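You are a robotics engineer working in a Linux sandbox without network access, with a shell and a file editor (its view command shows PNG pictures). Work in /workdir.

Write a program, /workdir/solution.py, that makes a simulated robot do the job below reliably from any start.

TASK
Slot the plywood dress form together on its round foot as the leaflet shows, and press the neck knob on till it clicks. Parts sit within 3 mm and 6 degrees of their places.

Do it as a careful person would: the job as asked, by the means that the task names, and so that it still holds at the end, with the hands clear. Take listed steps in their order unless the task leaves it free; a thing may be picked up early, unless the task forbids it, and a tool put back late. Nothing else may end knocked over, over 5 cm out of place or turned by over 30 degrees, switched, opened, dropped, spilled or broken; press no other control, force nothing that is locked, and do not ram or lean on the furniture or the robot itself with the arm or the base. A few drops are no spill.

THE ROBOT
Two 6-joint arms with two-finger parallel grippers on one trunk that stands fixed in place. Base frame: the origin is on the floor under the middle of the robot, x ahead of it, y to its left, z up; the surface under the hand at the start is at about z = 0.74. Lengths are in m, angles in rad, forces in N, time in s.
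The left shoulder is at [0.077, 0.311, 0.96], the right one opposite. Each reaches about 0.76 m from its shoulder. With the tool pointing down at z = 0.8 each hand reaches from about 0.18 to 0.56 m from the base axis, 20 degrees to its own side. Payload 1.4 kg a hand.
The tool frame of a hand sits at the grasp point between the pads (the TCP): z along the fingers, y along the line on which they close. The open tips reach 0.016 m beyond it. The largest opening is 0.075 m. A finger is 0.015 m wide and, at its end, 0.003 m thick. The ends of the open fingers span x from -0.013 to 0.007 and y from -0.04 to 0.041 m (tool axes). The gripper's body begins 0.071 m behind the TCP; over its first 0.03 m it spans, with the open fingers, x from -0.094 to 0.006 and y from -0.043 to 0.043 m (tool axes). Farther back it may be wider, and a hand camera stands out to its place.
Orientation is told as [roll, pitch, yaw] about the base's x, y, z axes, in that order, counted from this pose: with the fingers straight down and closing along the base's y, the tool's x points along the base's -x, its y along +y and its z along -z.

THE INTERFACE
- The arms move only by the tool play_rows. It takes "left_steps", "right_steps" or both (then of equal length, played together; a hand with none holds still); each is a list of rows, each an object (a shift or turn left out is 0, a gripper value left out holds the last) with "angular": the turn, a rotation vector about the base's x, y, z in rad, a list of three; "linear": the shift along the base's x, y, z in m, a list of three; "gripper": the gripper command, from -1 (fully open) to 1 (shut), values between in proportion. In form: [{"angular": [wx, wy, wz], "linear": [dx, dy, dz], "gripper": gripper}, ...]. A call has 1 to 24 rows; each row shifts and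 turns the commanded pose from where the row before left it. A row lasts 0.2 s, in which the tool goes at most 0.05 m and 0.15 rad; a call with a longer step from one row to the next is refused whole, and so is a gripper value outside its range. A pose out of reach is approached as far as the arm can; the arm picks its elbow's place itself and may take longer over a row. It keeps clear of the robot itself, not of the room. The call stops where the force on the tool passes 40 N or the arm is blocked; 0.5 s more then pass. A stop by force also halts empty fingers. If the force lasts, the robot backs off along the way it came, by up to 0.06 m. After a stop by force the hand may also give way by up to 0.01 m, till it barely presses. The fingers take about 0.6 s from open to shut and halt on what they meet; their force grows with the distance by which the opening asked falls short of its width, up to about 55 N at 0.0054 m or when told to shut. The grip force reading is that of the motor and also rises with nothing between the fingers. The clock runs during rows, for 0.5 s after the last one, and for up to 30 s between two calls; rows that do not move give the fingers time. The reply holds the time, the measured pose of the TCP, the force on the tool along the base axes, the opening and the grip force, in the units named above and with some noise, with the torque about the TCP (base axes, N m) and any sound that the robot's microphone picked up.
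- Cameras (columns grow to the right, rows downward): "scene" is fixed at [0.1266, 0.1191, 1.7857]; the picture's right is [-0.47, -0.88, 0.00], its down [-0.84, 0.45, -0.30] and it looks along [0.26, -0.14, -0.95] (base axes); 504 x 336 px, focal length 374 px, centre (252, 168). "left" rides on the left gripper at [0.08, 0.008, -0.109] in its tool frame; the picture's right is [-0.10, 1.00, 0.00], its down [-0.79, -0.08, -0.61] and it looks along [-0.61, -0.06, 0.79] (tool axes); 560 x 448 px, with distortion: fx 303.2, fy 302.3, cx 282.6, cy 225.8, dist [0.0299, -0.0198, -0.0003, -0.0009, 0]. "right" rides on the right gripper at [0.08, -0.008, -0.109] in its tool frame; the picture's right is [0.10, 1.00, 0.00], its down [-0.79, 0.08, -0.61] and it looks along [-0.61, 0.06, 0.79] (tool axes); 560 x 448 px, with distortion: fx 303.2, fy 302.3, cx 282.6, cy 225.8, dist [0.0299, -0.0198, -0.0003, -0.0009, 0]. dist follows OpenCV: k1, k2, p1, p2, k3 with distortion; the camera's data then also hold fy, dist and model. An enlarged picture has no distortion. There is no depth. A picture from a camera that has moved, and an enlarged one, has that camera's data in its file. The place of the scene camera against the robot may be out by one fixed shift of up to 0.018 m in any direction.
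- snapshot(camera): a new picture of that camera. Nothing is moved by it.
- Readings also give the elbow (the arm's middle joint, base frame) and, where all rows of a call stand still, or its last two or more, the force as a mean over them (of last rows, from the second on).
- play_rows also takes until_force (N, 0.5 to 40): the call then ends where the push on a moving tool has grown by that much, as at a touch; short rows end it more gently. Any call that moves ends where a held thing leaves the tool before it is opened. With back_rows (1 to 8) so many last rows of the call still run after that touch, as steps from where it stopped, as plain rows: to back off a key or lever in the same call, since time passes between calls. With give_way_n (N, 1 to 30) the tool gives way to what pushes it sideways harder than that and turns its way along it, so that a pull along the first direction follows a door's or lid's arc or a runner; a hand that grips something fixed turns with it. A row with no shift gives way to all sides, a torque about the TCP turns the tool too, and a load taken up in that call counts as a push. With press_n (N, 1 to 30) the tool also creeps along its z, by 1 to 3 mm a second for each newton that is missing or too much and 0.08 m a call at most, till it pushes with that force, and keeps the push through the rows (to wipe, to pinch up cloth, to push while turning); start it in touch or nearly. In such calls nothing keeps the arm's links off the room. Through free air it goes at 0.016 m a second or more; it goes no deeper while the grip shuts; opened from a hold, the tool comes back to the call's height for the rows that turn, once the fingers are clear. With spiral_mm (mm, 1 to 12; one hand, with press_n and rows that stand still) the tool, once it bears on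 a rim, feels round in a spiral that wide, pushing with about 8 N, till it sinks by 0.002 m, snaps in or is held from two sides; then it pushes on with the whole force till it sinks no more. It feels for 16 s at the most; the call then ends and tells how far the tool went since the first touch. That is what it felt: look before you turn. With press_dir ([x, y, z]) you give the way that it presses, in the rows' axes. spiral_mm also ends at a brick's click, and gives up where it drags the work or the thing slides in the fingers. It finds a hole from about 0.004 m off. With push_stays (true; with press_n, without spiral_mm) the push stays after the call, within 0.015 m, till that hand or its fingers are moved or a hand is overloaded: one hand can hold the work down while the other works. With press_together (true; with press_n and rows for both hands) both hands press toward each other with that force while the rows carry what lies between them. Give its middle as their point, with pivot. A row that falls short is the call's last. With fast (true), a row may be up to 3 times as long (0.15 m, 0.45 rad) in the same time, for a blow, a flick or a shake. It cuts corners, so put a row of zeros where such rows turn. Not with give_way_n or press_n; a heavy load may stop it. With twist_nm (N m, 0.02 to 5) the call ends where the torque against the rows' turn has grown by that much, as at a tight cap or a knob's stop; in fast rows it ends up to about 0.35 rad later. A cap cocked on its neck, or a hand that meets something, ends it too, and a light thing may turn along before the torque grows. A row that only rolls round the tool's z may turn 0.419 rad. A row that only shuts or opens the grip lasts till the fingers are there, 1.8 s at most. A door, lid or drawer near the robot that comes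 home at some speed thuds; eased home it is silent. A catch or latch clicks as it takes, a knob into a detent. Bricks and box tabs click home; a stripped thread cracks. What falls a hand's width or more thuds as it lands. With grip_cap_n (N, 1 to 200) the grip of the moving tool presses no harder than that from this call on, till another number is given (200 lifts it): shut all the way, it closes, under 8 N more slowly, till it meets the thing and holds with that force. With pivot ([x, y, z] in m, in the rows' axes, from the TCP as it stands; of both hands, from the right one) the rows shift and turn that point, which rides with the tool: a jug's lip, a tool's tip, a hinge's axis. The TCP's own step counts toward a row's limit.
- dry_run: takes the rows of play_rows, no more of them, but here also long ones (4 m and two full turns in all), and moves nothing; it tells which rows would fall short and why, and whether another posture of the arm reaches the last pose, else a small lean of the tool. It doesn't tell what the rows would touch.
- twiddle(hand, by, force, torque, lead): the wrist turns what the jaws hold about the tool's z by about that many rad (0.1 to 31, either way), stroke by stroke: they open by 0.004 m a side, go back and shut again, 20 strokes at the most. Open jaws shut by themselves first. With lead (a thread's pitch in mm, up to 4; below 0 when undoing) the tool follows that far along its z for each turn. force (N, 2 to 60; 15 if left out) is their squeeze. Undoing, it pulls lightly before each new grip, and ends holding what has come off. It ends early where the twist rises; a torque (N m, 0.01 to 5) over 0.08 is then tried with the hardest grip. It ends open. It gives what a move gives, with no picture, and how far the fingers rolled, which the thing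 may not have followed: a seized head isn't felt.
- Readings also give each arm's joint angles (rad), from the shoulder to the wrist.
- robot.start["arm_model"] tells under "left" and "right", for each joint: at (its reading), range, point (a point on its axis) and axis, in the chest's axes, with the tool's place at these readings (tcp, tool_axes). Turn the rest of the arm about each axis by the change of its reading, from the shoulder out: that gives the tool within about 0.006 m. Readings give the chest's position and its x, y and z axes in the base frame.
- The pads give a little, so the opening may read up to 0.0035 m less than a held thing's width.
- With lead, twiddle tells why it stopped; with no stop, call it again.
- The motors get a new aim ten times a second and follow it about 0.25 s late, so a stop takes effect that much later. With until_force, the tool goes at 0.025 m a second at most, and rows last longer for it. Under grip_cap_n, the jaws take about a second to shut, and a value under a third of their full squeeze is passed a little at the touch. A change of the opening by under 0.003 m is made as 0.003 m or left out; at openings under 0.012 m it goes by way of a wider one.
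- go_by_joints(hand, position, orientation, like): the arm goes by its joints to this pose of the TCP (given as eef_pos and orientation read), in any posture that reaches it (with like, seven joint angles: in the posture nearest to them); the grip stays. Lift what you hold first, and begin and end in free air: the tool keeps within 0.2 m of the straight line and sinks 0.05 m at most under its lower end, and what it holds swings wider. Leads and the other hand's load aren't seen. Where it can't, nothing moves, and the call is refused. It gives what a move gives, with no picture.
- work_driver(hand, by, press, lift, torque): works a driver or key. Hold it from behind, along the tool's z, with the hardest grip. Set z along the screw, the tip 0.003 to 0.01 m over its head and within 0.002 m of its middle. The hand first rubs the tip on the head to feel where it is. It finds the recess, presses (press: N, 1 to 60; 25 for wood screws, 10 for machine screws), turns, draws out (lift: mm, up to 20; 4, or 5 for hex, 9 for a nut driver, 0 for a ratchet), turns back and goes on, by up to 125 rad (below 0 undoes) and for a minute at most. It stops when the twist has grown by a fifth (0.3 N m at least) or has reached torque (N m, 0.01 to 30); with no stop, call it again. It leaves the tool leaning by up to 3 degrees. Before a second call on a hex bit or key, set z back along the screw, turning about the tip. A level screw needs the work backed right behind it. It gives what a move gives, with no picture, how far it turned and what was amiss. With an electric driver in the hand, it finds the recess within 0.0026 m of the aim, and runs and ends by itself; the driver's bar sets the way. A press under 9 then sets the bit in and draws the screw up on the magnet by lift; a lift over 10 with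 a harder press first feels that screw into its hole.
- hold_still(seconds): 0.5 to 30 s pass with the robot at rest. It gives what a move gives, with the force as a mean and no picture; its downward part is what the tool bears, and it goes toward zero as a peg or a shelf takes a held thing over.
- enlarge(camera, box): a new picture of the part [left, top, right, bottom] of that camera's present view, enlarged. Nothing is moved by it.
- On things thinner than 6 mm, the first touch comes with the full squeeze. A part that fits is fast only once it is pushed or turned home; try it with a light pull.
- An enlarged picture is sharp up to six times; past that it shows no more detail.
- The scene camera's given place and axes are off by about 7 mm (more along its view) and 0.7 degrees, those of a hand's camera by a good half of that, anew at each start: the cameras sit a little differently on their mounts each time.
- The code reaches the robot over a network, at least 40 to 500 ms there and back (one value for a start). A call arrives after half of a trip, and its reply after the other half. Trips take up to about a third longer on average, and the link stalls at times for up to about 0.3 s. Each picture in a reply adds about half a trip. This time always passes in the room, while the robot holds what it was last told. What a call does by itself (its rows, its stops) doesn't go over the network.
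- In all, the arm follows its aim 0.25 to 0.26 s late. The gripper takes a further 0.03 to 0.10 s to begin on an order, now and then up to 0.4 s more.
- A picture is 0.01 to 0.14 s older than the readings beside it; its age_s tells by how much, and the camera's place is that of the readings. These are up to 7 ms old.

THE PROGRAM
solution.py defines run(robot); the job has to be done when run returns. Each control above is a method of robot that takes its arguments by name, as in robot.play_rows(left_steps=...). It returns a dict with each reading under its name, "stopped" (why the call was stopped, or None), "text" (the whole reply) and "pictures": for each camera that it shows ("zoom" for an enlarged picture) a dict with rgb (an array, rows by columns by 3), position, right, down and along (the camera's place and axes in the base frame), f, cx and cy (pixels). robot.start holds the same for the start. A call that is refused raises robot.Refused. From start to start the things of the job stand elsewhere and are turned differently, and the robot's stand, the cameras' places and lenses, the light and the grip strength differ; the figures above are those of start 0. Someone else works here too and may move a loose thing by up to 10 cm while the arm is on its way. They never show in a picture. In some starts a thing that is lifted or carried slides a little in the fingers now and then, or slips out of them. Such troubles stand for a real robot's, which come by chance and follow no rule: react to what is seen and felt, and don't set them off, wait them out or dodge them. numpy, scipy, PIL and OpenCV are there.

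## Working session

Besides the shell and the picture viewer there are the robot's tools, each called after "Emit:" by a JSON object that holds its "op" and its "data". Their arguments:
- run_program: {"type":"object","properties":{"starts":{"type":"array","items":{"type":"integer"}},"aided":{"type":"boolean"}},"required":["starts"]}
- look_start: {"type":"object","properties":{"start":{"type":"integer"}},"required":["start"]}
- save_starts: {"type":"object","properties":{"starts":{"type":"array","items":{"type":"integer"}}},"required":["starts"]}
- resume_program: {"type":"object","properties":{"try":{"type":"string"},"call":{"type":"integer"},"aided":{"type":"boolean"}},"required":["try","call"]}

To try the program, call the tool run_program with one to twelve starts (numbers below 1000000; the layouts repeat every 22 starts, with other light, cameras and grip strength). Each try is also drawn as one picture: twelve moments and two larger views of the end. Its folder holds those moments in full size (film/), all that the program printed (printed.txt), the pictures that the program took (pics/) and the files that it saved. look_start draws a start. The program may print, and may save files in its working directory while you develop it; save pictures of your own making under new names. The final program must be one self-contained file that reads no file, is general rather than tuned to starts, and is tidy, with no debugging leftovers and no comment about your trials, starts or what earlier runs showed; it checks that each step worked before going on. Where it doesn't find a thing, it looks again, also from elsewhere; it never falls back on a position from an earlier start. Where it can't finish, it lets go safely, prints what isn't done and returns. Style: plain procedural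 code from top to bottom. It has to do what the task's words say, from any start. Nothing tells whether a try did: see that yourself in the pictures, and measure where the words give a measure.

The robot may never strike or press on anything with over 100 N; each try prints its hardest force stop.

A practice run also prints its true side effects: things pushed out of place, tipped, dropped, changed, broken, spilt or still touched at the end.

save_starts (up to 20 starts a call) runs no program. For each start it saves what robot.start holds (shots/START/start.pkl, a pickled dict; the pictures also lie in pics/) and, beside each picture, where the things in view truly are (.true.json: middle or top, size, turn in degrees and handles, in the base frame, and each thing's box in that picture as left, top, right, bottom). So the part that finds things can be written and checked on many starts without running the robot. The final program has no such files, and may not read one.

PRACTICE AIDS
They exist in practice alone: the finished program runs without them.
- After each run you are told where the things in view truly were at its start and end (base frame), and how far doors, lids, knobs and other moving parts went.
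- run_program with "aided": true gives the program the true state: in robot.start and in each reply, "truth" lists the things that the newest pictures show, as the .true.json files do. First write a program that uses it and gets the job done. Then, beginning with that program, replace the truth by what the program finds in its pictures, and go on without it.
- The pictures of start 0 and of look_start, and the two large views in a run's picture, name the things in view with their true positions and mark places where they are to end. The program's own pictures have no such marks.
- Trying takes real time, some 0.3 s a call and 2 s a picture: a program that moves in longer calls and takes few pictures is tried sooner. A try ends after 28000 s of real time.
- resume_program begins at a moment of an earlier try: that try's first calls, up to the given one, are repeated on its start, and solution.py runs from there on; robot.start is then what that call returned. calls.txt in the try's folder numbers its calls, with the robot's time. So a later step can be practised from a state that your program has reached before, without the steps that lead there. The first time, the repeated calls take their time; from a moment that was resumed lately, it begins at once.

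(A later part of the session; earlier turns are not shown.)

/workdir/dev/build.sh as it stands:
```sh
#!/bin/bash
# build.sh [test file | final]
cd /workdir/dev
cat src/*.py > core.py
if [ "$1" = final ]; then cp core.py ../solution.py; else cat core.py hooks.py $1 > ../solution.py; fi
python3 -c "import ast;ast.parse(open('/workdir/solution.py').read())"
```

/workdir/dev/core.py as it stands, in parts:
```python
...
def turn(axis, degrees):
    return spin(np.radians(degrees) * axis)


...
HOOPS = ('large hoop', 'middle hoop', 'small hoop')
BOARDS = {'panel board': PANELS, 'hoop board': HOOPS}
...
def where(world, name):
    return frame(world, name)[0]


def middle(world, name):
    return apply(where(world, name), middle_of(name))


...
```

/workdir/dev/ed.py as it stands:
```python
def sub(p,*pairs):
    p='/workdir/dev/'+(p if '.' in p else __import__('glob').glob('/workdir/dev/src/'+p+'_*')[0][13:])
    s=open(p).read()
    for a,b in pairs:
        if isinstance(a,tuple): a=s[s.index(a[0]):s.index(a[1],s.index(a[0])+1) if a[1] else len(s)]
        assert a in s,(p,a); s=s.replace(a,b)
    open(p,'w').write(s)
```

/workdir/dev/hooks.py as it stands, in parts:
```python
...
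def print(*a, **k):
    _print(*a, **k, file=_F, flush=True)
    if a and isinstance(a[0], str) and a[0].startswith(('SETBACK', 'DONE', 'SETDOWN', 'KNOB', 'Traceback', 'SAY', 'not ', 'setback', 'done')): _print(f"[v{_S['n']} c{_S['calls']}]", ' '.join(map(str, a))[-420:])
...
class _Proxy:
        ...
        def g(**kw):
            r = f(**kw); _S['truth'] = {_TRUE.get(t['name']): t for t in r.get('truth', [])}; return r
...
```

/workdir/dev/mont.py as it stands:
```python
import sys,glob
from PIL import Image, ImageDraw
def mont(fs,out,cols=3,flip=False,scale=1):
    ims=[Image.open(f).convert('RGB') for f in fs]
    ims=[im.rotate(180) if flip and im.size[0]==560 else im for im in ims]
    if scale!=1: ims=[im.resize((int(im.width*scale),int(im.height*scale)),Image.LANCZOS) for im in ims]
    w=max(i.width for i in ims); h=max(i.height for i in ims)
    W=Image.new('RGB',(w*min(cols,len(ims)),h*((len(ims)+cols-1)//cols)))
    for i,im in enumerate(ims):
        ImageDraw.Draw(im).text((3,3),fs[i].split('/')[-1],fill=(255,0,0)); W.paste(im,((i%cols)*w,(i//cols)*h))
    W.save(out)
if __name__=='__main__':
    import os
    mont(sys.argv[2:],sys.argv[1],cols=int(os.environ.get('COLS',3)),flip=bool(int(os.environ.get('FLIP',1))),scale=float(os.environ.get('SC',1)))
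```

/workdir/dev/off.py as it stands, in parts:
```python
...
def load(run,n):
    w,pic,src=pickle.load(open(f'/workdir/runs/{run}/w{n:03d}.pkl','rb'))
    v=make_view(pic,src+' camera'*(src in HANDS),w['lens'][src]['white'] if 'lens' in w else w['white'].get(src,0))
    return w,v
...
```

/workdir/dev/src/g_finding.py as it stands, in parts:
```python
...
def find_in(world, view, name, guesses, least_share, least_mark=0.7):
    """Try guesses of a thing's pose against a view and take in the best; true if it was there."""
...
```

Emit:
{"op": "run_program", "data": {"starts": [15,16,12,3,7,9,1,18]}}

```text
start 15: the program ran to its end; ended at 75 s after 43 calls; force stops 0; side effects: none; picture: runs/027_start15/film.png
truly, at the start (base frame, m): weighted round foot middle [0.468, 0.153, 0.751], turned -106.0 degrees; short skirt panel middle [0.485, 0.387, 0.799], turned -91.0 degrees; tall skirt panel middle [0.64, 0.383, 0.811], turned -91.0 degrees; wide bodice panel middle [0.566, 0.435, 0.792], turned -91.0 degrees; narrow bodice panel middle [0.564, 0.333, 0.78], turned -91.0 degrees; large hoop middle [0.61, -0.115, 0.758], turned -90.0 degrees; middle hoop middle [0.47, -0.167, 0.758], turned -90.0 degrees; small hoop middle [0.5, -0.04, 0.758], turned -90.0 degrees; neck knob middle [0.408, -0.055, 0.761], turned 2.0 degrees; cardboard base middle [0.618, -0.344, 0.745], turned 103.0 degrees; dress panel board middle [0.545, 0.385, 0.75], turned -91.0 degrees; dress hoop board middle [0.54, -0.105, 0.748], turned -90.0 degrees
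truly, at the end (base frame, m): weighted round foot middle [0.468, 0.153, 0.751], turned -106.0 degrees; short skirt panel middle [0.485, 0.387, 0.799], turned -91.0 degrees; tall skirt panel middle [0.64, 0.383, 0.811], turned -91.0 degrees; wide bodice panel middle [0.566, 0.435, 0.792], turned -91.0 degrees; narrow bodice panel middle [0.564, 0.333, 0.78], turned -91.0 degrees; large hoop middle [0.61, -0.115, 0.758], turned -90.0 degrees; middle hoop middle [0.47, -0.167, 0.758], turned -90.0 degrees; small hoop middle [0.5, -0.04, 0.758], turned -90.0 degrees; neck knob middle [0.408, -0.055, 0.761], turned 2.0 degrees; dress panel board middle [0.545, 0.385, 0.75], turned -91.0 degrees; cardboard base middle [0.618, -0.344, 0.745], turned 103.0 degrees
[v10 c43] SAY missing [] {'panel board': ([540.0, 383.0, 744.0], 88), 'hoop board': ([531.0, -108.0, 744.0], 89)}
views 10 calls 43 real 47 sim 74.6

start 16: the program ran to its end; ended at 52 s after 23 calls; force stops 0; side effects: none; picture: runs/027_start16/film.png
truly, at the start (base frame, m): weighted round foot middle [0.47, 0.014, 0.751], turned 9.0 degrees; short skirt panel middle [0.454, 0.27, 0.799], turned -92.0 degrees; tall skirt panel middle [0.609, 0.263, 0.811], turned -92.0 degrees; wide bodice panel middle [0.536, 0.316, 0.792], turned -92.0 degrees; narrow bodice panel middle [0.532, 0.215, 0.78], turned -92.0 degrees; large hoop middle [0.61, -0.215, 0.758], turned -90.0 degrees; middle hoop middle [0.47, -0.267, 0.758], turned -90.0 degrees; small hoop middle [0.5, -0.14, 0.758], turned -90.0 degrees; neck knob middle [0.405, -0.114, 0.761], turned 19.0 degrees; dress panel board middle [0.514, 0.267, 0.75], turned -92.0 degrees; cardboard base middle [0.621, -0.436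, 0.745], turned 95.0 degrees; dress hoop board middle [0.54, -0.205, 0.748], turned -90.0 degrees
truly, at the end (base frame, m): weighted round foot middle [0.47, 0.014, 0.751], turned 9.0 degrees; short skirt panel middle [0.454, 0.27, 0.799], turned -92.0 degrees; tall skirt panel middle [0.609, 0.263, 0.811], turned -92.0 degrees; wide bodice panel middle [0.536, 0.316, 0.792], turned -92.0 degrees; narrow bodice panel middle [0.532, 0.215, 0.78], turned -92.0 degrees; large hoop middle [0.61, -0.215, 0.758], turned -90.0 degrees; middle hoop middle [0.47, -0.267, 0.758], turned -90.0 degrees; small hoop middle [0.5, -0.14, 0.758], turned -90.0 degrees; neck knob middle [0.405, -0.114, 0.761], turned 19.0 degrees; dress panel board middle [0.514, 0.267, 0.75], turned -92.0 degrees; dress hoop board middle [0.54, -0.205, 0.748], turned -90.0 degrees; cardboard base middle [0.621, -0.436, 0.745], turned 95.0 degrees
[v6 c23] SAY missing [] {'panel board': ([512.0, 269.0, 744.0], 88), 'hoop board': ([543.0, -202.0, 744.0], -89)}
views 6 calls 23 real 35 sim 49.4

start 12: the program ran to its end; ended at 39 s after 21 calls; force stops 0; side effects: none; picture: runs/027_start12/film.png
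truly, at the start (base frame, m): weighted round foot middle [0.541, 0.037, 0.751], turned -66.0 degrees; short skirt panel middle [0.489, 0.301, 0.799], turned -92.0 degrees; tall skirt panel middle [0.644, 0.296, 0.811], turned -92.0 degrees; wide bodice panel middle [0.571, 0.348, 0.792], turned -92.0 degrees; narrow bodice panel middle [0.567, 0.247, 0.78], turned -92.0 degrees; large hoop middle [0.61, -0.215, 0.758], turned -90.0 degrees; middle hoop middle [0.47, -0.267, 0.758], turned -90.0 degrees; small hoop middle [0.5, -0.14, 0.758], turned -90.0 degrees; neck knob middle [0.413, -0.135, 0.761], turned 79.0 degrees; dress hoop board middle [0.54, -0.205, 0.748], turned -90.0 degrees; cardboard base middle [0.48, -0.423, 0.745], turned 89.0 degrees; dress panel board middle [0.549, 0.299, 0.75], turned -92.0 degrees
truly, at the end (base frame, m): weighted round foot middle [0.541, 0.037, 0.751], turned -66.0 degrees; short skirt panel middle [0.489, 0.301, 0.799], turned -92.0 degrees; tall skirt panel middle [0.644, 0.296, 0.811], turned -92.0 degrees; wide bodice panel middle [0.571, 0.348, 0.792], turned -92.0 degrees; narrow bodice panel middle [0.567, 0.247, 0.78], turned -92.0 degrees; large hoop middle [0.61, -0.215, 0.758], turned -90.0 degrees; middle hoop middle [0.47, -0.267, 0.758], turned -90.0 degrees; small hoop middle [0.5, -0.14, 0.758], turned -90.0 degrees; neck knob middle [0.413, -0.135, 0.761], turned 79.0 degrees; dress hoop board middle [0.54, -0.205, 0.748], turned -90.0 degrees; cardboard base middle [0.48, -0.423, 0.745], turned 89.0 degrees; dress panel board middle [0.549, 0.299, 0.75], turned -92.0 degrees; dress form leaflet middle [0.817, -0.062, 0.873], turned -90.0 degrees
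[v7 c21] SAY missing [] {'panel board': ([536.0, 304.0, 744.0], 89), 'hoop board': ([534.0, -200.0, 744.0], -89)}
views 7 calls 21 real 32 sim 37.5

start 3: the program ran to its end; ended at 41 s after 21 calls; force stops 0; side effects: none; picture: runs/027_start3/film.png
truly, at the start (base frame, m): weighted round foot middle [0.466, 0.088, 0.751], turned 70.0 degrees; short skirt panel middle [0.474, 0.344, 0.799], turned -101.0 degrees; tall skirt panel middle [0.626, 0.313, 0.811], turned -101.0 degrees; wide bodice panel middle [0.562, 0.377, 0.792], turned -101.0 degrees; narrow bodice panel middle [0.542, 0.278, 0.78], turned -101.0 degrees; large hoop middle [0.61, -0.165, 0.758], turned -90.0 degrees; middle hoop middle [0.47, -0.217, 0.758], turned -90.0 degrees; small hoop middle [0.5, -0.09, 0.758], turned -90.0 degrees; neck knob middle [0.444, -0.017, 0.757], turned 72.0 degrees; dress panel board middle [0.532, 0.332, 0.75], turned -101.0 degrees; cardboard base middle [0.578, -0.386, 0.745], turned 81.0 degrees; dress hoop board middle [0.54, -0.155, 0.748], turned -90.0 degrees
truly, at the end (base frame, m): weighted round foot middle [0.466, 0.088, 0.751], turned 70.0 degrees; short skirt panel middle [0.474, 0.344, 0.799], turned -101.0 degrees; tall skirt panel middle [0.626, 0.313, 0.811], turned -101.0 degrees; wide bodice panel middle [0.562, 0.377, 0.792], turned -101.0 degrees; narrow bodice panel middle [0.542, 0.278, 0.78], turned -101.0 degrees; large hoop middle [0.61, -0.165, 0.758], turned -90.0 degrees; middle hoop middle [0.47, -0.217, 0.758], turned -90.0 degrees; small hoop middle [0.5, -0.09, 0.758], turned -90.0 degrees; neck knob middle [0.444, -0.017, 0.757], turned 72.0 degrees; dress panel board middle [0.532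, 0.332, 0.75], turned -101.0 degrees; cardboard base middle [0.578, -0.386, 0.745], turned 81.0 degrees; dress hoop board middle [0.54, -0.155, 0.748], turned -90.0 degrees
[v6 c21] SAY missing ['panel board'] {'hoop board': ([539.0, -150.0, 744.0], -90)}
views 6 calls 21 real 30 sim 39.2

start 7: the program ran to its end; ended at 51 s after 28 calls; force stops 0; side effects: none; picture: runs/027_start7/film.png
truly, at the start (base frame, m): weighted round foot middle [0.487, 0.07, 0.751], turned 27.0 degrees; short skirt panel middle [0.449, 0.313, 0.799], turned -73.0 degrees; tall skirt panel middle [0.597, 0.358, 0.811], turned -73.0 degrees; wide bodice panel middle [0.511, 0.384, 0.792], turned -73.0 degrees; narrow bodice panel middle [0.54, 0.287, 0.78], turned -73.0 degrees; large hoop middle [0.622, -0.167, 0.758], turned -90.0 degrees; middle hoop middle [0.482, -0.219, 0.758], turned -90.0 degrees; small hoop middle [0.512, -0.092, 0.758], turned -90.0 degrees; neck knob middle [0.363, -0.184, 0.753], turned 105.0 degrees; cardboard base middle [0.539, -0.407, 0.745], turned 100.0 degrees; dress panel board middle [0.506, 0.331, 0.75], turned -73.0 degrees; dress hoop board middle [0.552, -0.157, 0.748], turned -90.0 degrees
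truly, at the end (base frame, m): weighted round foot middle [0.487, 0.07, 0.751], turned 27.0 degrees; short skirt panel middle [0.449, 0.313, 0.799], turned -73.0 degrees; tall skirt panel middle [0.597, 0.358, 0.811], turned -73.0 degrees; wide bodice panel middle [0.511, 0.384, 0.792], turned -73.0 degrees; narrow bodice panel middle [0.54, 0.287, 0.78], turned -73.0 degrees; large hoop middle [0.622, -0.167, 0.758], turned -90.0 degrees; middle hoop middle [0.482, -0.219, 0.758], turned -90.0 degrees; small hoop middle [0.512, -0.092, 0.758], turned -90.0 degrees; neck knob middle [0.363, -0.184, 0.753], turned 105.0 degrees; cardboard base middle [0.539, -0.407, 0.745], turned 100.0 degrees; dress panel board middle [0.506, 0.331, 0.75], turned -73.0 degrees; dress hoop board middle [0.552, -0.157, 0.748], turned -90.0 degrees
[v8 c28] SAY missing [] {'panel board': ([510.0, 325.0, 744.0], -74), 'hoop board': ([551.0, -164.0, 744.0], 89)}
views 8 calls 28 real 42 sim 49.6

start 9: the program ran to its end; ended at 71 s after 37 calls; force stops 0; side effects: none; picture: runs/027_start9/film.png
truly, at the start (base frame, m): weighted round foot middle [0.476, 0.0, 0.751], turned -79.0 degrees; short skirt panel middle [0.457, 0.272, 0.799], turned -88.0 degrees; tall skirt panel middle [0.612, 0.277, 0.811], turned -88.0 degrees; wide bodice panel middle [0.536, 0.325, 0.792], turned -88.0 degrees; narrow bodice panel middle [0.539, 0.223, 0.78], turned -88.0 degrees; large hoop middle [0.616, -0.223, 0.758], turned -90.0 degrees; middle hoop middle [0.476, -0.274, 0.758], turned -90.0 degrees; small hoop middle [0.507, -0.147, 0.758], turned -90.0 degrees; neck knob middle [0.571, -0.312, 0.761], turned -125.0 degrees; dress hoop board middle [0.546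, -0.212, 0.748], turned -90.0 degrees; cardboard base middle [0.503, -0.433, 0.745], turned 79.0 degrees; dress panel board middle [0.517, 0.274, 0.75], turned -88.0 degrees
truly, at the end (base frame, m): weighted round foot middle [0.476, 0.0, 0.751], turned -79.0 degrees; short skirt panel middle [0.457, 0.272, 0.799], turned -88.0 degrees; tall skirt panel middle [0.612, 0.277, 0.811], turned -88.0 degrees; wide bodice panel middle [0.536, 0.325, 0.792], turned -88.0 degrees; narrow bodice panel middle [0.539, 0.223, 0.78], turned -88.0 degrees; large hoop middle [0.616, -0.223, 0.758], turned -90.0 degrees; middle hoop middle [0.476, -0.274, 0.758], turned -90.0 degrees; small hoop middle [0.507, -0.147, 0.758], turned -90.0 degrees; neck knob middle [0.571, -0.312, 0.761], turned -125.0 degrees; dress hoop board middle [0.546, -0.212, 0.748], turned -90.0 degrees; dress panel board middle [0.517, 0.274, 0.75], turned -88.0 degrees; cardboard base middle [0.503, -0.433, 0.745], turned 79.0 degrees
[v10 c37] SAY missing [] {'panel board': ([515.0, 276.0, 744.0], -88), 'hoop board': ([546.0, -210.0, 744.0], 90)}
views 10 calls 37 real 45 sim 70.5

start 1: the program ran to its end; ended at 46 s after 24 calls; force stops 0; side effects: none; picture: runs/027_start1/film.png
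truly, at the start (base frame, m): weighted round foot middle [0.498, 0.056, 0.751], turned 1.0 degrees; short skirt panel middle [0.47, 0.281, 0.799], turned -93.0 degrees; tall skirt panel middle [0.625, 0.272, 0.811], turned -93.0 degrees; wide bodice panel middle [0.553, 0.327, 0.792], turned -93.0 degrees; narrow bodice panel middle [0.547, 0.225, 0.78], turned -93.0 degrees; large hoop middle [0.6, -0.214, 0.758], turned -91.0 degrees; middle hoop middle [0.459, -0.264, 0.758], turned -91.0 degrees; small hoop middle [0.491, -0.137, 0.758], turned -91.0 degrees; neck knob middle [0.564, -0.043, 0.753], turned 168.0 degrees; dress hoop board middle [0.53, -0.203, 0.748], turned -91.0 degrees; dress panel board middle [0.53, 0.278, 0.75], turned -93.0 degrees
truly, at the end (base frame, m): weighted round foot middle [0.498, 0.056, 0.751], turned 1.0 degrees; short skirt panel middle [0.47, 0.281, 0.799], turned -93.0 degrees; tall skirt panel middle [0.625, 0.272, 0.811], turned -93.0 degrees; wide bodice panel middle [0.553, 0.327, 0.792], turned -93.0 degrees; narrow bodice panel middle [0.547, 0.225, 0.78], turned -93.0 degrees; large hoop middle [0.6, -0.214, 0.758], turned -91.0 degrees; middle hoop middle [0.459, -0.264, 0.758], turned -91.0 degrees; small hoop middle [0.491, -0.137, 0.758], turned -91.0 degrees; neck knob middle [0.564, -0.043, 0.753], turned 168.0 degrees; dress panel board middle [0.53, 0.278, 0.75], turned -93.0 degrees; cardboard base middle [0.507, -0.444, 0.745], turned 97.0 degrees; dress hoop board middle [0.53, -0.203, 0.748], turned -91.0 degrees
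[v6 c24] SAY missing [] {'panel board': ([525.0, 288.0, 744.0], 87), 'hoop board': ([528.0, -194.0, 744.0], 89)}
views 6 calls 24 real 34 sim 44.2

start 18: the program ran to its end; ended at 57 s after 30 calls; force stops 0; side effects: none; picture: runs/027_start18/film.png
truly, at the start (base frame, m): weighted round foot middle [0.576, 0.028, 0.751], turned -31.0 degrees; short skirt panel middle [0.469, 0.255, 0.799], turned -90.0 degrees; tall skirt panel middle [0.624, 0.256, 0.811], turned -90.0 degrees; wide bodice panel middle [0.548, 0.305, 0.792], turned -90.0 degrees; narrow bodice panel middle [0.549, 0.204, 0.78], turned -90.0 degrees; large hoop middle [0.61, -0.215, 0.758], turned -90.0 degrees; middle hoop middle [0.47, -0.267, 0.758], turned -90.0 degrees; small hoop middle [0.5, -0.14, 0.758], turned -90.0 degrees; neck knob middle [0.411, -0.115, 0.761], turned -156.0 degrees; cardboard base middle [0.54, -0.424, 0.745], turned 94.0 degrees; dress panel board middle [0.529, 0.255, 0.75], turned -90.0 degrees; dress hoop board middle [0.54, -0.205, 0.748], turned -90.0 degrees
truly, at the end (base frame, m): weighted round foot middle [0.576, 0.028, 0.751], turned -31.0 degrees; short skirt panel middle [0.469, 0.255, 0.799], turned -90.0 degrees; tall skirt panel middle [0.624, 0.256, 0.811], turned -90.0 degrees; narrow bodice panel middle [0.549, 0.204, 0.78], turned -90.0 degrees; large hoop middle [0.61, -0.215, 0.758], turned -90.0 degrees; middle hoop middle [0.47, -0.267, 0.758], turned -90.0 degrees; small hoop middle [0.5, -0.14, 0.758], turned -90.0 degrees; neck knob middle [0.411, -0.115, 0.761], turned -156.0 degrees; dress panel board middle [0.529, 0.255, 0.75], turned -90.0 degrees; cardboard base middle [0.54, -0.424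, 0.745], turned 94.0 degrees; dress hoop board middle [0.54, -0.205, 0.748], turned -90.0 degrees
[v13 c30] SAY missing [] {'panel board': ([519.0, 259.0, 744.0], -89), 'hoop board': ([540.0, -202.0, 744.0], -88)}
views 13 calls 30 real 50 sim 55.0
```

```bash
cd /workdir; ls runs | tr '\n' ' '; FLIP=0 COLS=3 SC=1 python3 dev/mont.py /tmp/m.png runs/024_start11/v114.jpg runs/024_start11/v115.jpg runs/024_start11/v116.jpg runs/024_start7/v039.jpg runs/024_start7/v040.jpg runs/024_start7/v108.jpg; grep -n "FOUND tall\|no way\|setback" runs/024_start7/log.txt | head -20
```

```text
002_start0 003_start1 003_start10 003_start13 003_start19 003_start3 004_start0 005_start0 006_start0 007_start0 007_start5 007_start8 008_start0 008_start1 009_start0 010_start0 011_start0 012_start0 013_start0 014_start0 015_start0 016_start0 017_start0 018_start0 019_start0 019_start1 019_start13 019_start2 019_start3 019_start7 020_start13 021_start0 022_start13 022_start4 022_start5 022_start6 022_start7 022_start8 023_start10 023_start11 023_start14 023_start6 023_start7 023_start9 024_start11 024_start14 024_start7 024_start9 025_start14 026_start101 026_start12 026_start15 026_start16 026_start17 026_start18 026_start19 026_start202 026_start303 026_start404 026_start505 026_start606 027_start1 027_start12 027_start15 027_start16 027_start18 027_start3 027_start7 027_start9 15:   FOUND tall skirt [(0.85, 0.97, 0.83), (0.85, 0.98, 0.88), (0.82, 0.98, 0.83), (0.23, 0.96, 0.86)] 0.6s [599.45 352.69 811.  ] 1
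193:setback: the tall skirt slipped out of the fingers
357:setback: the tall skirt cannot be found
521:setback: the tall skirt cannot be found
685:setback: the tall skirt cannot be found
783:   FOUND tall skirt [(0.73, 0.96, 0.67), (0.64, 0.99, 0.68), (0.27, 0.93, 0.74), (0.18, 0.84, 0.76)] 0.3s [544.32 112.48 751.9 ] 61
786:setback: there is no way to take the tall skirt
806:setback: there is no way to take the tall skirt
826:setback: there is no way to take the tall skirt
846:setback: there is no way to take the tall skirt
866:setback: there is no way to take the tall skirt
886:setback: there is no way to take the tall skirt
906:setback: there is no way to take the tall skirt
926:setback: there is no way to take the tall skirt
946:setback: there is no way to take the tall skirt
966:setback: there is no way to take the tall skirt
986:setback: there is no way to take the tall skirt
1006:setback: there is no way to take the tall skirt
```

View /tmp/m.png

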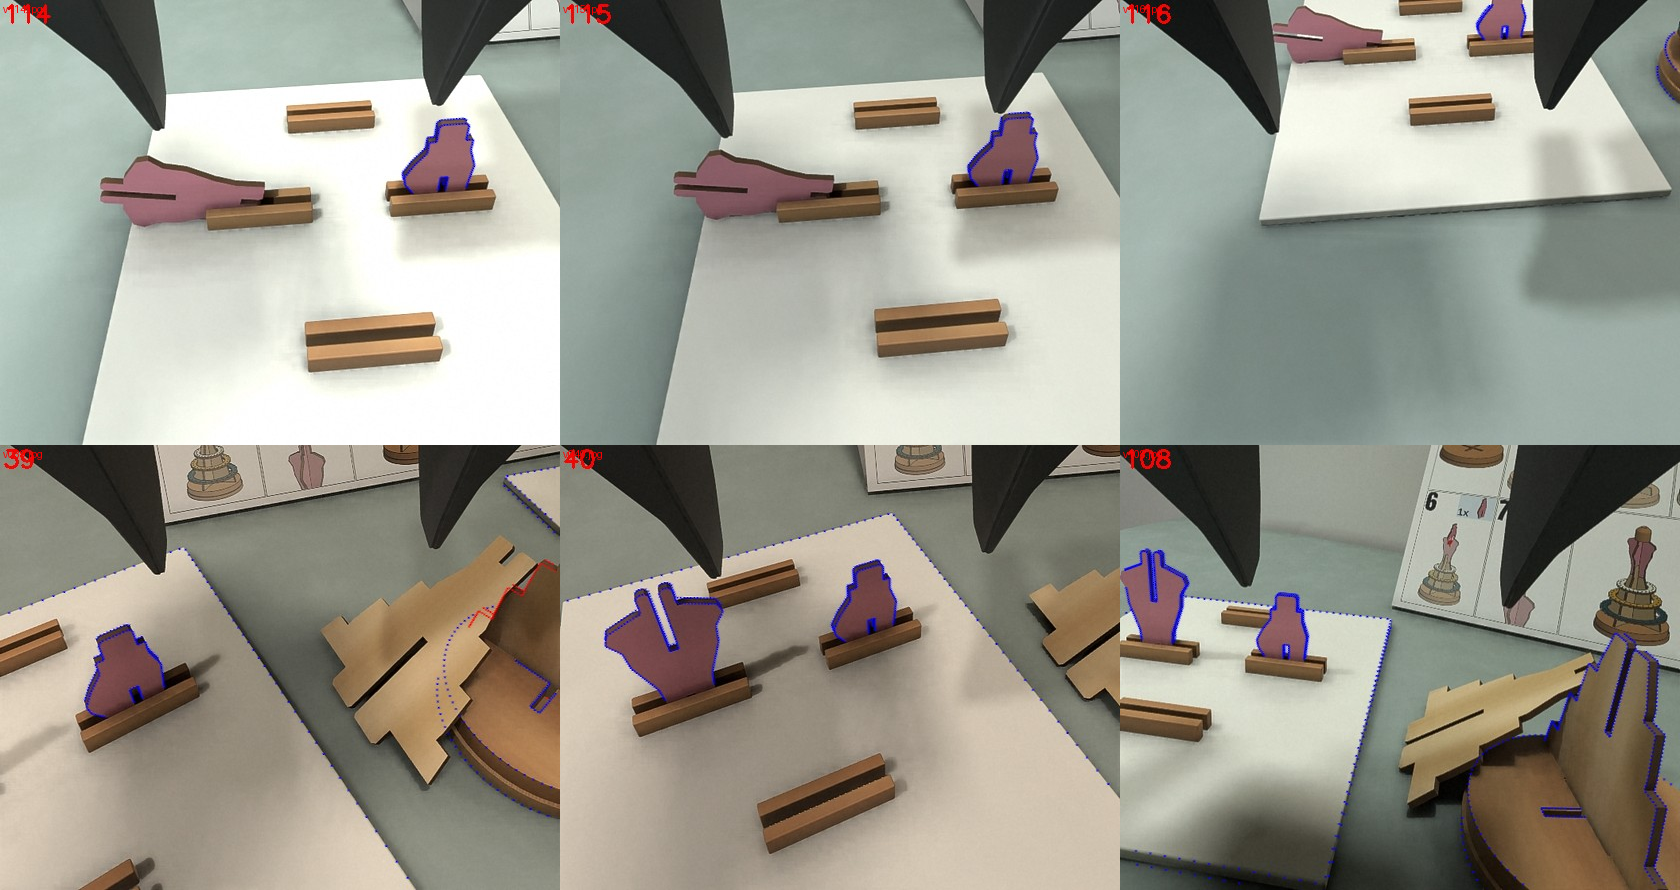

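```bash
cd /workdir/dev; python3 - <<'E'
from ed import sub
sub('g',
(("def rests(","def guesses_on_table("),
'''def rests(name, disorder):
    """The ways a thing may lie: as it was laid out (disorder 0), fallen flat (1) or leaning anyhow (2).

    Each is its axes, the height of what it lies on, its leeway in degrees and mm, and whether it stands in its rail.
    """
    yaws = [turn(Z, angle) for angle in range(0, 360, 15)]
    if name == 'foot':
        return [(R, 0, 0.05, 0.3, False) for R in yaws[:6]]
    if name in BOARDS:
        return [(turn(Z, angle), 0, 0.05, 0.3, False) for angle in range(0, 180, 10)]
    if name == 'knob':
        tipped = [R @ turn(Y, tilt) for tilt in (90, 138) for R in yaws] + [R @ turn(Y, 22) for R in yaws[::3]]
        return [(R, 4, 8, 5, False) for R in [np.eye(3), turn(Y, 180)] + tipped]
    if name in HOOPS:
        leaning = [(R @ turn(X, tilt), 4, 8, 8, False) for R in yaws for tilt in (20, 40, 60, 80)]
        return ([(np.eye(3), 16, 0.3, 0.5, False)], [(np.eye(3), 8, 8, 8, False)], leaning)[disorder]
    faces = [R @ turn(Z, angle) for R in [np.eye(3)] for angle in (0, 180)[:1 + (name == 'narrow bodice')]]
    racked = [(R @ F, 8, 1, 0.5, True) for R in yaws[:12] for F in faces]
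    flat = [(R @ turn(X, 90) @ F, 5, 10, 8, False) for R in yaws for F in faces]
    leaning = [(R @ turn(X, tilt) @ turn(Y, roll) @ F, 4, 10, 8, False)
               for R in yaws for tilt in (5, 35, 62) for roll in range(0, 360, 20) for F in faces]
    return (racked, flat, leaning)[disorder]


'''),
("def guesses_on_table(world, view, name, tumbled=False):","def guesses_on_table(world, view, name, disorder=0):"),
("rests(name, tumbled) if","rests(name, disorder) if"),
("def find(world, view, name, tumbled=False):","def find(world, view, name, disorder=0):"),
("guesses_on_table(world, view, name, tumbled), []","guesses_on_table(world, view, name, disorder), []"),
("guesses[:4], 0.5","guesses[:4 + 4 * disorder], 0.5"),
("faces = [R @ turn(Z, angle) for R in [np.eye(3)] for angle in (0, 180)[:1 + (name == 'narrow bodice')]]","faces = [np.eye(3), turn(Z, 180)][:1 + (name == 'narrow bodice')]"),
)
E
./build.sh; cat > /tmp/f.py <<'E'
from off import *
ims=[]
for run,ns,name in (('024_start11',(114,115,116,117,118),'wide bodice'),('024_start7',(39,40,41,42,108,109),'tall skirt')):
    for n in ns:
        w,v=load(run,n)
        if name in w['local']: del w['local'][name]
        t=time.time(); g=guesses_on_table(w,v,name,2); t1=time.time()-t
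        ms=[]; m0=S.measure
        def mm(*a):
            m=m0(*a); ms.append((round(float(m['support']),2),round(float(m['colour']),2),round(float(m['share']),2))); return m
        S.measure=mm
        ok=find_in(w,v,name,g[:12],0.65); S.measure=m0
        print(run,n,len(g),round(t1,1),round(time.time()-t,1),ok,ms, (middle(w,name)*1000, where(w,name)[2,:3]) if ok else '')
E
PYTHONPATH=. python3 /tmp/f.py
```

```text
Traceback (most recent call last):
  File "/tmp/f.py", line 1, in <module>
    from off import *
  File "/workdir/dev/off.py", line 3, in <module>
    sys.path.insert(0,'/workdir/dev'); import core as S
                                       ^^^^^^^^^^^^^^^^
  File "/workdir/dev/core.py", line 10, in <module>
    import cv2
ModuleNotFoundError: No module named 'cv2'
```

```bash
cd /workdir/dev; which -a python3 python; python3 -c "import sys; print(sys.path)"; echo "PP=$PYTHONPATH"; cp /tmp/f.py f1.py; python3 f1.py
```

```text
/bin/python3
/bin/python
024_start11 114 229 2.3 3.0 True [(0.89, 0.92, 1.0), (0.9, 0.91, 1.0), (0.34, 0.93, 1.0), (0.55, 0.83, 1.0), (0.41, 0.95, 1.0), (0.54, 0.91, 1.0), (0.53, 0.92, 1.0), (0.42, 0.86, 1.0), (0.5, 0.87, 1.0), (0.89, 0.91, 1.0), (0.46, 0.98, 1.0), (0.25, 1.0, 1.0)] (array([542.12, 345.33, 769.97]), array([ 0.98, -0.01,  0.21]))
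024_start11 115 241 2.4 3.1 True [(0.89, 0.91, 1.0), (0.89, 0.91, 1.0), (0.54, 0.89, 1.0), (0.52, 0.89, 1.0), (0.53, 0.92, 1.0), (0.89, 0.91, 1.0), (0.52, 0.89, 1.0), (0.3, 0.81, 1.0), (0.41, 0.91, 1.0), (0.91, 0.91, 1.0), (0.5, 1.0, 1.0), (0.28, 1.0, 1.0)] (array([542.23, 346.43, 770.12]), array([-0.98,  0.01,  0.21]))
024_start11 116 212 4.8 5.5 True [(0.68, 0.92, 0.98), (0.54, 0.91, 0.97), (0.83, 0.91, 0.97), (0.81, 0.9, 0.97), (0.39, 0.86, 0.98), (0.67, 0.92, 0.96), (0.41, 0.79, 0.95), (0.66, 0.92, 0.98), (0.45, 0.87, 0.97), (0.65, 0.91, 0.96), (0.31, 0.83, 0.98), (0.72, 0.89, 0.98)] (array([546.07, 344.75, 767.81]), array([-0.97,  0.17,  0.18]))
024_start11 117 10 0.7 1.2 False [(0.26, 1.0, 0.43), (0.37, 1.0, 0.42), (0.23, 1.0, 0.43), (0.48, 1.0, 0.38), (0.45, 1.0, 0.41), (0.22, 1.0, 0.6), (0.31, 1.0, 0.3), (0.2, 1.0, 0.51), (0.58, 1.0, 0.28), (0.17, 1.0, 0.49)] 
024_start11 118 1 0.8 0.9 False [(0.72, 1.0, 0.27)] 
024_start7 39 936 3.7 4.6 True [(0.86, 0.98, 0.99), (0.85, 0.98, 0.98), (0.86, 0.98, 0.99), (0.86, 0.98, 1.0), (0.86, 0.98, 0.99), (0.85, 0.98, 0.99), (0.46, 0.91, 0.93), (0.49, 0.98, 0.96), (0.85, 0.98, 0.94), (0.84, 0.98, 0.99), (0.42, 0.89, 1.0), (0.86, 0.98, 0.99)] (array([526.24, 120.19, 779.37]), array([0. , 0.8, 0.6]))
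024_start7 40 75 2.3 3.0 False [(0.11, 1.0, 0.85), (0.29, 1.0, 0.99), (0.98, 1.0, 0.31), (0.57, 1.0, 0.25), (0.24, 1.0, 0.9), (0.92, 1.0, 0.47), (0.22, 1.0, 0.7), (0.98, 1.0, 0.39), (1.0, 1.0, 0.57), (0.47, 1.0, 1.0), (0.1, 1.0, 1.0), (0.16, 1.0, 0.91)] 
024_start7 41 1070 3.0 3.8 True [(0.09, 1.0, 0.8), (0.22, 0.77, 0.86), (0.91, 0.99, 0.94), (0.18, 0.17, 0.31), (0.91, 0.99, 0.94), (0.28, 1.0, 0.28), (0.13, 1.0, 0.8), (0.23, 0.68, 0.86), (0.13, 0.14, 0.44), (0.73, 1.0, 0.69), (0.38, 1.0, 0.5), (0.24, 0.21, 0.62)] (array([525.63, 120.22, 779.34]), array([0. , 0.8, 0.6]))
024_start7 42 432 3.5 4.1 False [(0.0, 0.0, 0.0), (0.0, 0.0, 0.0), (0.27, 1.0, 0.22), (0.63, 1.0, 0.24), (0.59, 1.0, 0.33), (0.36, 1.0, 0.32), (0.15, 1.0, 0.65), (0.25, 0.52, 0.45), (0.0, 0.0, 0.0), (0.52, 1.0, 0.3), (0.0, 0.0, 0.0), (0.09, 1.0, 0.4)] 
024_start7 108 836 3.9 4.7 False [(0.38, 1.0, 0.73), (0.22, 1.0, 0.5), (0.34, 1.0, 0.66), (0.35, 1.0, 0.66), (0.34, 1.0, 0.52), (0.29, 1.0, 0.58), (0.37, 1.0, 0.41), (0.21, 1.0, 0.32), (0.51, 1.0, 0.87), (0.48, 1.0, 0.53), (0.33, 1.0, 0.92), (0.32, 1.0, 0.57)] 
024_start7 109 319 3.4 4.2 True [(0.54, 1.0, 0.47), (0.84, 0.99, 0.68), (0.48, 0.93, 0.79), (0.68, 0.99, 0.68), (0.43, 0.93, 0.79), (0.45, 0.93, 0.74), (0.65, 0.98, 0.68), (0.82, 0.99, 0.67), (0.29, 0.92, 1.0), (0.56, 1.0, 0.64), (0.41, 0.88, 0.85), (0.13, 0.96, 0.66)] (array([524.84, 120.8 , 778.93]), array([0.  , 0.8 , 0.59]))
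```

```bash
cd /workdir; grep -h -A14 "^SETDOWN" runs/02[2346]_*/log.txt | grep "FOUND\|  no " | cut -c1-170; echo; grep -h "FOUND.*\(skirt\|bodice\|hoop\) " runs/024_*/log.txt runs/025_*/log.txt | awk '$NF>30' | cut -c1-200
```

```text
   FOUND middle hoop [(1.14, 1.0, 0.84)] 0.1s [390.82  98.39 742.9 ] 0
   FOUND knob [(0.64, 0.85, 1.0), (0.94, 0.93, 1.0), (0.3, 0.8, 1.0), (0.24, 0.86, 1.0), (0.37, 0.76, 1.0), (0.26, 0.81, 1.0), (0.48, 0.77, 1.0), (0.32, 0.63, 1.0), (0.24
   FOUND knob [(0.93, 0.94, 1.0), (0.6, 0.97, 1.0), (0.43, 0.88, 1.0), (0.55, 0.84, 1.0), (0.65, 0.9, 1.0), (0.93, 0.94, 1.0), (0.39, 0.96, 1.0), (0.59, 0.8, 1.0), (0.3, 
   FOUND large hoop [(1.12, 0.83, 0.85)] 0.1s [349.19 100.26 743.66] 0
   FOUND knob [(0.97, 0.93, 1.0), (0.12, 0.55, 1.0), (0.25, 0.83, 1.0), (0.55, 0.91, 1.0), (0.29, 0.84, 1.0), (0.54, 0.75, 1.0), (0.54, 0.93, 1.0), (0.64, 0.89, 1.0), (0.
   FOUND knob [(1.0, 0.95, 1.0), (0.98, 0.93, 1.0), (0.64, 0.96, 1.0), (0.54, 0.92, 1.0), (0.97, 0.95, 1.0), (0.62, 0.89, 1.0), (0.31, 0.77, 1.0), (0.32, 0.78, 1.0), (0.2
   FOUND large hoop [(1.15, 0.7, 0.84)] 0.1s [ 348.77 -100.45  743.11] 0
   FOUND knob [(0.54, 0.87, 1.0), (0.98, 0.96, 1.0), (0.97, 0.96, 1.0), (0.61, 0.92, 1.0), (0.48, 0.76, 1.0), (0.43, 0.74, 1.0), (0.45, 0.92, 1.0), (0.39, 1.0, 1.0), (0.3
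   FOUND large hoop [(1.13, 0.92, 1.0)] 0.1s [351.11 103.96 743.54] 0
   no narrow bodice [(0.97, 1.0, 0.5), (0.97, 1.0, 0.51), (0.55, 0.91, 0.5), (0.29, 0.54, 0.5)] 0.3s
   FOUND narrow bodice [(0.99, 1.0, 1.0), (0.98, 1.0, 1.0), (0.71, 0.94, 1.0), (0.71, 0.94, 1.0)] 0.3s [352.39 259.84 743.95] 90
   FOUND knob [(1.0, 0.95, 1.0), (0.5, 0.84, 1.0), (0.25, 0.85, 1.0), (0.62, 0.72, 1.0), (0.35, 0.94, 1.0), (0.55, 0.83, 1.0), (0.27, 0.98, 1.0), (0.31, 0.78, 1.0), (0.22
   FOUND short skirt [(1.0, 0.93, 0.77), (1.0, 0.93, 0.77), (0.47, 1.0, 0.48), (0.13, 0.82, 0.83)] 0.3s [352.63 -64.1  743.58] 90
   FOUND middle hoop [(1.14, 1.0, 0.84)] 0.5s [349.93 140.43 742.77] 0
   FOUND middle hoop [(1.12, 0.99, 0.98)] 0.4s [387.41 185.46 751.75] 0
   FOUND middle hoop [(1.11, 0.89, 0.84)] 0.1s [390.32 218.28 750.61] 1
   FOUND knob [(0.5, 0.92, 1.0), (0.91, 0.95, 1.0), (0.49, 0.93, 1.0), (0.35, 0.89, 1.0), (0.38, 1.0, 1.0), (0.39, 0.87, 1.0), (0.32, 1.0, 1.0), (0.57, 0.96, 1.0), (0.3, 
   FOUND middle hoop [(1.04, 0.72, 1.0)] 0.2s [353.12 179.24 747.43] 6
   FOUND middle hoop [(1.07, 0.79, 1.0)] 0.4s [390.86 142.66 748.39] 7
   FOUND middle hoop [(1.06, 0.99, 1.0)] 0.1s [353.57 256.07 748.99] 9
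   no knob [(0.53, 0.99, 1.0), (0.46, 0.92, 0.77), (0.28, 0.96, 0.95), (0.28, 0.93, 0.91), (0.42, 0.96, 0.69), (0.21, 1.0, 0.9), (0.38, 1.0, 0.96), (0.45, 0.98, 0.78), (0
   no knob [(0.49, 0.98, 0.81), (0.64, 0.99, 0.95), (0.5, 0.98, 0.79), (0.22, 0.93, 1.0), (0.23, 0.93, 0.97), (0.27, 0.99, 1.0), (0.28, 0.93, 1.0), (0.31, 0.96, 0.98), (0
   no knob [(0.66, 0.98, 1.0), (0.38, 0.98, 0.98), (0.31, 1.0, 0.96), (0.36, 0.95, 0.83), (0.28, 0.94, 0.88), (0.48, 0.95, 0.79), (0.29, 0.95, 0.78), (0.29, 0.99, 0.92), 

   FOUND narrow bodice [(0.92, 1.0, 1.0), (0.51, 0.96, 1.0), (0.91, 1.0, 1.0), (0.29, 0.8, 1.0)] 0.3s [583.36 237.7  755.61] 102
   FOUND narrow bodice [(0.99, 1.0, 1.0), (0.98, 1.0, 1.0), (0.71, 0.94, 1.0), (0.71, 0.94, 1.0)] 0.3s [352.39 259.84 743.95] 90
   FOUND tall skirt [(0.73, 0.96, 0.67), (0.64, 0.99, 0.68), (0.27, 0.93, 0.74), (0.18, 0.84, 0.76)] 0.3s [544.32 112.48 751.9 ] 61
   FOUND short skirt [(0.96, 0.94, 1.0), (0.56, 0.56, 0.16), (0.0, 0.0, 0.0), (0.0, 0.0, 0.0)] 0.2s [526.54 103.36 745.37] 93
   FOUND short skirt [(1.0, 0.93, 0.77), (1.0, 0.93, 0.77), (0.47, 1.0, 0.48), (0.13, 0.82, 0.83)] 0.3s [352.63 -64.1  743.58] 90
```

```bash
cd /workdir; grep -h "1 rows \[0. 0. 0.\] 1.0 at" runs/026_*/log.txt runs/024_*/log.txt | sed 's/.*open \([-0-9.e]*\).*/\1/' | sort -n | awk '{printf "%.1f ", $1*1000}'; echo; grep -n "PLAN\|setback\|SETDOWN\|DROP" runs/024_start9/log.txt | head -40
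```

```text
0.0 0.0 0.0 0.0 0.0 0.0 0.0 9.6 9.7 9.8 9.9 10.2 10.3 10.6 10.8 10.8 10.8 10.9 11.0 11.2 11.2 11.2 11.3 11.3 11.3 11.4 11.4 11.4 11.4 11.5 11.5 11.5 11.5 11.5 11.5 11.5 11.5 11.7 11.7 11.7 11.8 11.8 11.9 11.9 11.9 14.6 14.6 14.7 14.7 14.7 14.7 14.7 14.7 14.7 14.7 14.7 14.7 14.7 14.7 14.7 14.7 14.8 14.8 14.8 14.8 14.8 14.8 14.8 14.8 14.9 14.9 14.9 14.9 14.9 14.9 15.0 24.0 24.2 24.2 24.2 24.2 24.2 24.2 24.2 24.2 24.2 24.3 24.3 24.3 24.3 24.3 24.3 24.4 24.4 24.4 24.4 24.4 24.4 24.4 24.4 24.4 24.4 24.5 24.5 24.5 24.5 24.5 24.5 24.7 24.8 24.8 24.8 24.9 24.9 24.9 25.0 25.0 25.0 25.0 25.0 25.0 25.0 25.0 25.0 25.2 54.9 57.4 58.1 58.2 58.7 58.7 58.8 58.8 58.8 58.9 58.9 58.9 59.0 59.0 59.0 59.0 59.0 59.0 59.0 59.0 59.0 59.0 59.0 59.1 59.2 59.2 61.6 61.7 61.7 61.8 61.8 61.8 61.8 61.9 62.2 62.2 62.3 62.3 62.3 62.4 62.4 
64:PLAN short skirt ('left', (40, 0)) 0.97 1.0 heading 2 tilt 0
85:SAY DROP short skirt [486.68 148.28 875.68]
89:setback: the short skirt slipped out of the fingers
110:PLAN lay short skirt ('left', (105, 0)) 0.7 heading -45 tilt 93
138:SETDOWN short skirt 0.83 [ 0.36 -0.05  0.76] 40 15
147:PLAN short skirt ('left', (70, 0)) 0.64 0.84 heading 39 tilt 90
166:setback: the fingers did not close on the short skirt as they should
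184:PLAN short skirt ('left', (70, 0)) 0.64 0.84 heading 39 tilt 90
197:setback: the fingers did not close on the short skirt as they should
215:PLAN short skirt ('left', (70, 0)) 0.63 0.84 heading 37 tilt 90
231:setback: the fingers did not close on the short skirt as they should
250:PLAN short skirt ('left', (70, 0)) 0.63 0.84 heading 45 tilt 90
272:setback: the fingers did not close on the short skirt as they should
290:PLAN short skirt ('left', (70, 0)) 0.64 0.85 heading 46 tilt 90
304:setback: the fingers did not close on the short skirt as they should
320:PLAN short skirt ('left', (70, 0)) 0.64 0.85 heading 47 tilt 90
336:setback: the fingers did not close on the short skirt as they should
352:PLAN short skirt ('left', (70, 0)) 0.64 0.84 heading 49 tilt 90
368:setback: the fingers did not close on the short skirt as they should
384:PLAN short skirt ('right', (75, 0)) 0.39 0.82 heading 47 tilt 90
473:PLAN tall skirt ('left', (45, 0)) 0.95 1.0 heading 1 tilt 0
624:PLAN large hoop ('right', (45, 47.8)) 0.85 0.96 heading 2 tilt 0
735:PLAN middle hoop ('right', (50, 36.8)) 0.57 0.96 heading 7 tilt 0
866:PLAN small hoop ('right', (40, 0)) 0.94 0.96 heading 7 tilt 0
980:PLAN wide bodice ('left', (45, 0)) 0.95 1.0 heading 2 tilt 0
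1112:PLAN narrow bodice ('left', (45, 0)) 0.9 1.0 heading 2 tilt 0
1262:PLAN knob ('right', (40, 0)) 0.91 0.96 heading -6 tilt 1
```

```bash
cd /workdir; sed -n '110,128p;147,167p;384,402p' runs/024_start9/log.txt | cut -c1-190
```

```text
PLAN lay short skirt ('left', (105, 0)) 0.7 heading -45 tilt 93
   play left 1 rows [0. 0. 0.] -1.0 at [291.1 420.6 987.4] F [0.5, 0.7, 0.2] open 0.0749 lag 3  
   play left 31 rows [ 246.64 -332.1  -187.3 ]  at [536.5  88.9 804.6] F [-4.2, 1.4, 0.2] open 0.0749 lag 5  
-- view 17 left f=563 call 81 t=74
   saw  short skirt n1 sup 0.99 col 0.98 share 0.88 off [ 0.21 -0.04 -0.03] [ 0.47  1.26 -0.54]
   saw  foot n1 sup 0.95 col 1.00 share 0.23 off [-0.06 -0.09  0.13] [ 0.84 -1.07 -0.99]
   play left 4 rows [  1.19  -0.01 -23.51]  at [537.9  88.9 780.9] F [-1.7, 0.8, 0.6] open 0.0749 lag 5  
-- view 18 left f=513 call 83 t=75
   saw  short skirt n1 sup 0.97 col 0.98 share 1.00 off [ 0.07 -0.01 -0.01] [ 0.17  0.19 -0.27]
   play left 3 rows [ -0.37   0.14 -19.76]  at [538.2  89.3 762. ] F [4.3, -0.5, 1.4] open 0.0749 lag 6  
-- view 19 left f=454 call 85 t=77
   saw  short skirt n1 sup 0.97 col 0.98 share 1.00 off [-0.04  0.14  0.1 ] [ 0.53 -0.02 -0.12]
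   play left 1 rows [0. 0. 0.] 1.0 at [536.8  87.8 761.2] F [-1.2, 0.6, 1.4] open 0.0574 lag 5  
   play left 6 rows [ 0.06  0.12 39.98]  at [535.4  89.5 791.6] F [-4.5, 2.1, -1.2] open 0.0574 lag 5  
-- view 20 left f=426 call 88 t=79
   saw  short skirt n1 sup 0.98 col 0.98 share 0.96 off [ 0.03 -1.   -2.22] [-0.6   1.2  -0.58]
FIT short skirt 0
-- view 21 scene f=785 call 89 t=80
   MISS foot n2 sup 0.55 col 0.48 share 1.00 off [-0.45  0.25 -0.06] [ -8.59 -16.35   3.83]
PLAN short skirt ('left', (70, 0)) 0.64 0.84 heading 39 tilt 90
   play left 1 rows [0. 0. 0.] -1.0 at [289.4 421.1 994.1] F [-0.3, -0.4, 0.8] open 0.0749 lag 1  
   play left 31 rows [  78.85 -472.44 -199.39]  at [368.5 -52.5 796.3] F [-3.6, 2.0, 1.8] open 0.0749 lag 1  
-- view 23 left f=614 call 104 t=93
   saw  short skirt n1 sup 0.99 col 0.87 share 1.00 off [0.39 0.04 0.18] [ 0.58 -0.18  0.12]
   play left 4 rows [ -0.6    1.67 -22.09]  at [365.8 -50.2 775.2] F [-5.3, 3.1, 1.9] open 0.0749 lag 2  
-- view 24 left f=567 call 106 t=94
   saw  short skirt n1 sup 0.99 col 0.88 share 1.00 off [0.19 0.15 0.2 ] [0.34 0.06 1.91]
   play left 4 rows [  3.27   0.9  -21.07]  at [368.5 -51.4 757.8] F [-6.4, 4.2, 2.9] open 0.0749 lag 6  
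-- view 25 left f=508 call 108 t=95
   saw  short skirt n1 sup 0.99 col 0.86 share 1.00 off [0.06 0.   0.  ] [-0.72 -0.19 -0.73]
   play left 5 rows [ 0.35  0.94 -3.62]  at [369.9 -50.6 757.5] F [-0.4, -0.3, 2.5] open 0.0749 lag 9  
   play left 6 rows [-1.07  0.12  0.01]  at [368.9 -49.9 757.6] F [-0.9, -1.1, 2.2] open 0.0749 lag 9  
   play left 6 rows [-0.07 -0.48  0.71]  at [368.5 -50.4 757.7] F [0.7, -0.2, 2.7] open 0.0749 lag 8  
   play left 6 rows [ 0.23 -0.09  0.02]  at [368.6 -49.8 757.6] F [-2.6, 2.3, 3.0] open 0.0749 lag 8  
   play left 6 rows [ 0.11 -0.43  0.69]  at [368.6 -49.9 757.8] F [-0.9, -0.1, 2.6] open 0.0749 lag 8  
   play left 6 rows [ 0.11 -0.37  0.08]  at [370.2 -50.7 757.8] F [-2.1, 1.0, 2.7] open 0.0749 lag 7  
   play left 1 rows [0. 0. 0.] 1.0 at [371.3 -50.2 761.3] F [0.1, 0.8, 3.1] open 0.0 lag 11  
   play left 1 rows [0. 0. 0.] -1.0 at [377.6 -57.7 762.8] F [2.5, -0.7, 3.3] open 0.0749 lag 17  
setback: the fingers did not close on the short skirt as they should
   play left 2 rows [ 7.58 -8.51 12.24]  at [376.7 -58.2 763.7] F [0.8, 0.8, 0.0] open 0.0749 lag 1  
PLAN short skirt ('right', (75, 0)) 0.39 0.82 heading 47 tilt 90
   play right 1 rows [0. 0. 0.] -1.0 at [ 285.4 -426.4  990.8] F [0.6, 0.3, -1.2] open 0.0749 lag 1  
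   play right 33 rows [  44.1   396.5  -195.04]  at [329.8 -29.6 796.1] F [0.3, 0.4, 0.9] open 0.0749 lag 1  
-- view 68 right f=597 call 379 t=273
   saw  short skirt n1 sup 0.99 col 0.81 share 1.00 off [ 0.49 -0.01  0.21] [-0.71  3.1  -1.4 ]
   play right 3 rows [ -0.54  -1.38 -18.44]  at [329.9 -30.  778.9] F [1.7, 1.8, -0.7] open 0.0749 lag 3  
-- view 69 right f=556 call 381 t=274
   saw  short skirt n1 sup 0.98 col 0.83 share 1.00 off [0.18 0.06 0.15] [0.19 1.13 0.37]
   play right 3 rows [ -0.63  -0.26 -20.73]  at [328.6 -31.7 760.8] F [2.5, 2.9, 2.8] open 0.0749 lag 5  
-- view 70 right f=506 call 383 t=275
   saw  short skirt n1 sup 0.98 col 0.83 share 1.00 off [ 0.09 -0.08  0.01] [-1.02  0.4  -0.32]
   play right 5 rows [ 1.25  0.54 -2.65]  at [329.1 -31.6 760.4] F [-0.9, -3.1, 2.6] open 0.0749 lag 7  
   play right 6 rows [ 0.73  0.47 -0.1 ]  at [330.9 -29.1 760.1] F [0.5, 0.2, 3.7] open 0.0749 lag 7  
   play right 6 rows [-0.88 -1.6   0.37]  at [329.1 -31.9 760.1] F [-1.2, -1.4, 3.6] open 0.0749 lag 7  
   play right 6 rows [ 0.54  0.67 -0.02]  at [330.1 -30.8 760.4] F [-1.6, -2.5, 1.6] open 0.0749 lag 7  
   play right 1 rows [0. 0. 0.] 1.0 at [330.  -29.8 760. ] F [0.5, 1.1, 1.7] open 0.0549 lag 7  
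   play right 6 rows [ 0.21 -0.31 40.02]  at [329.1 -32.4 790. ] F [0.3, 0.5, -0.5] open 0.0549 lag 4  
-- view 71 right f=487 call 390 t=279
   saw  short skirt n2 sup 0.99 col 0.79 share 0.90 off [-0.36 -0.05  0.16] [  0.77   0.69 -10.06]
```

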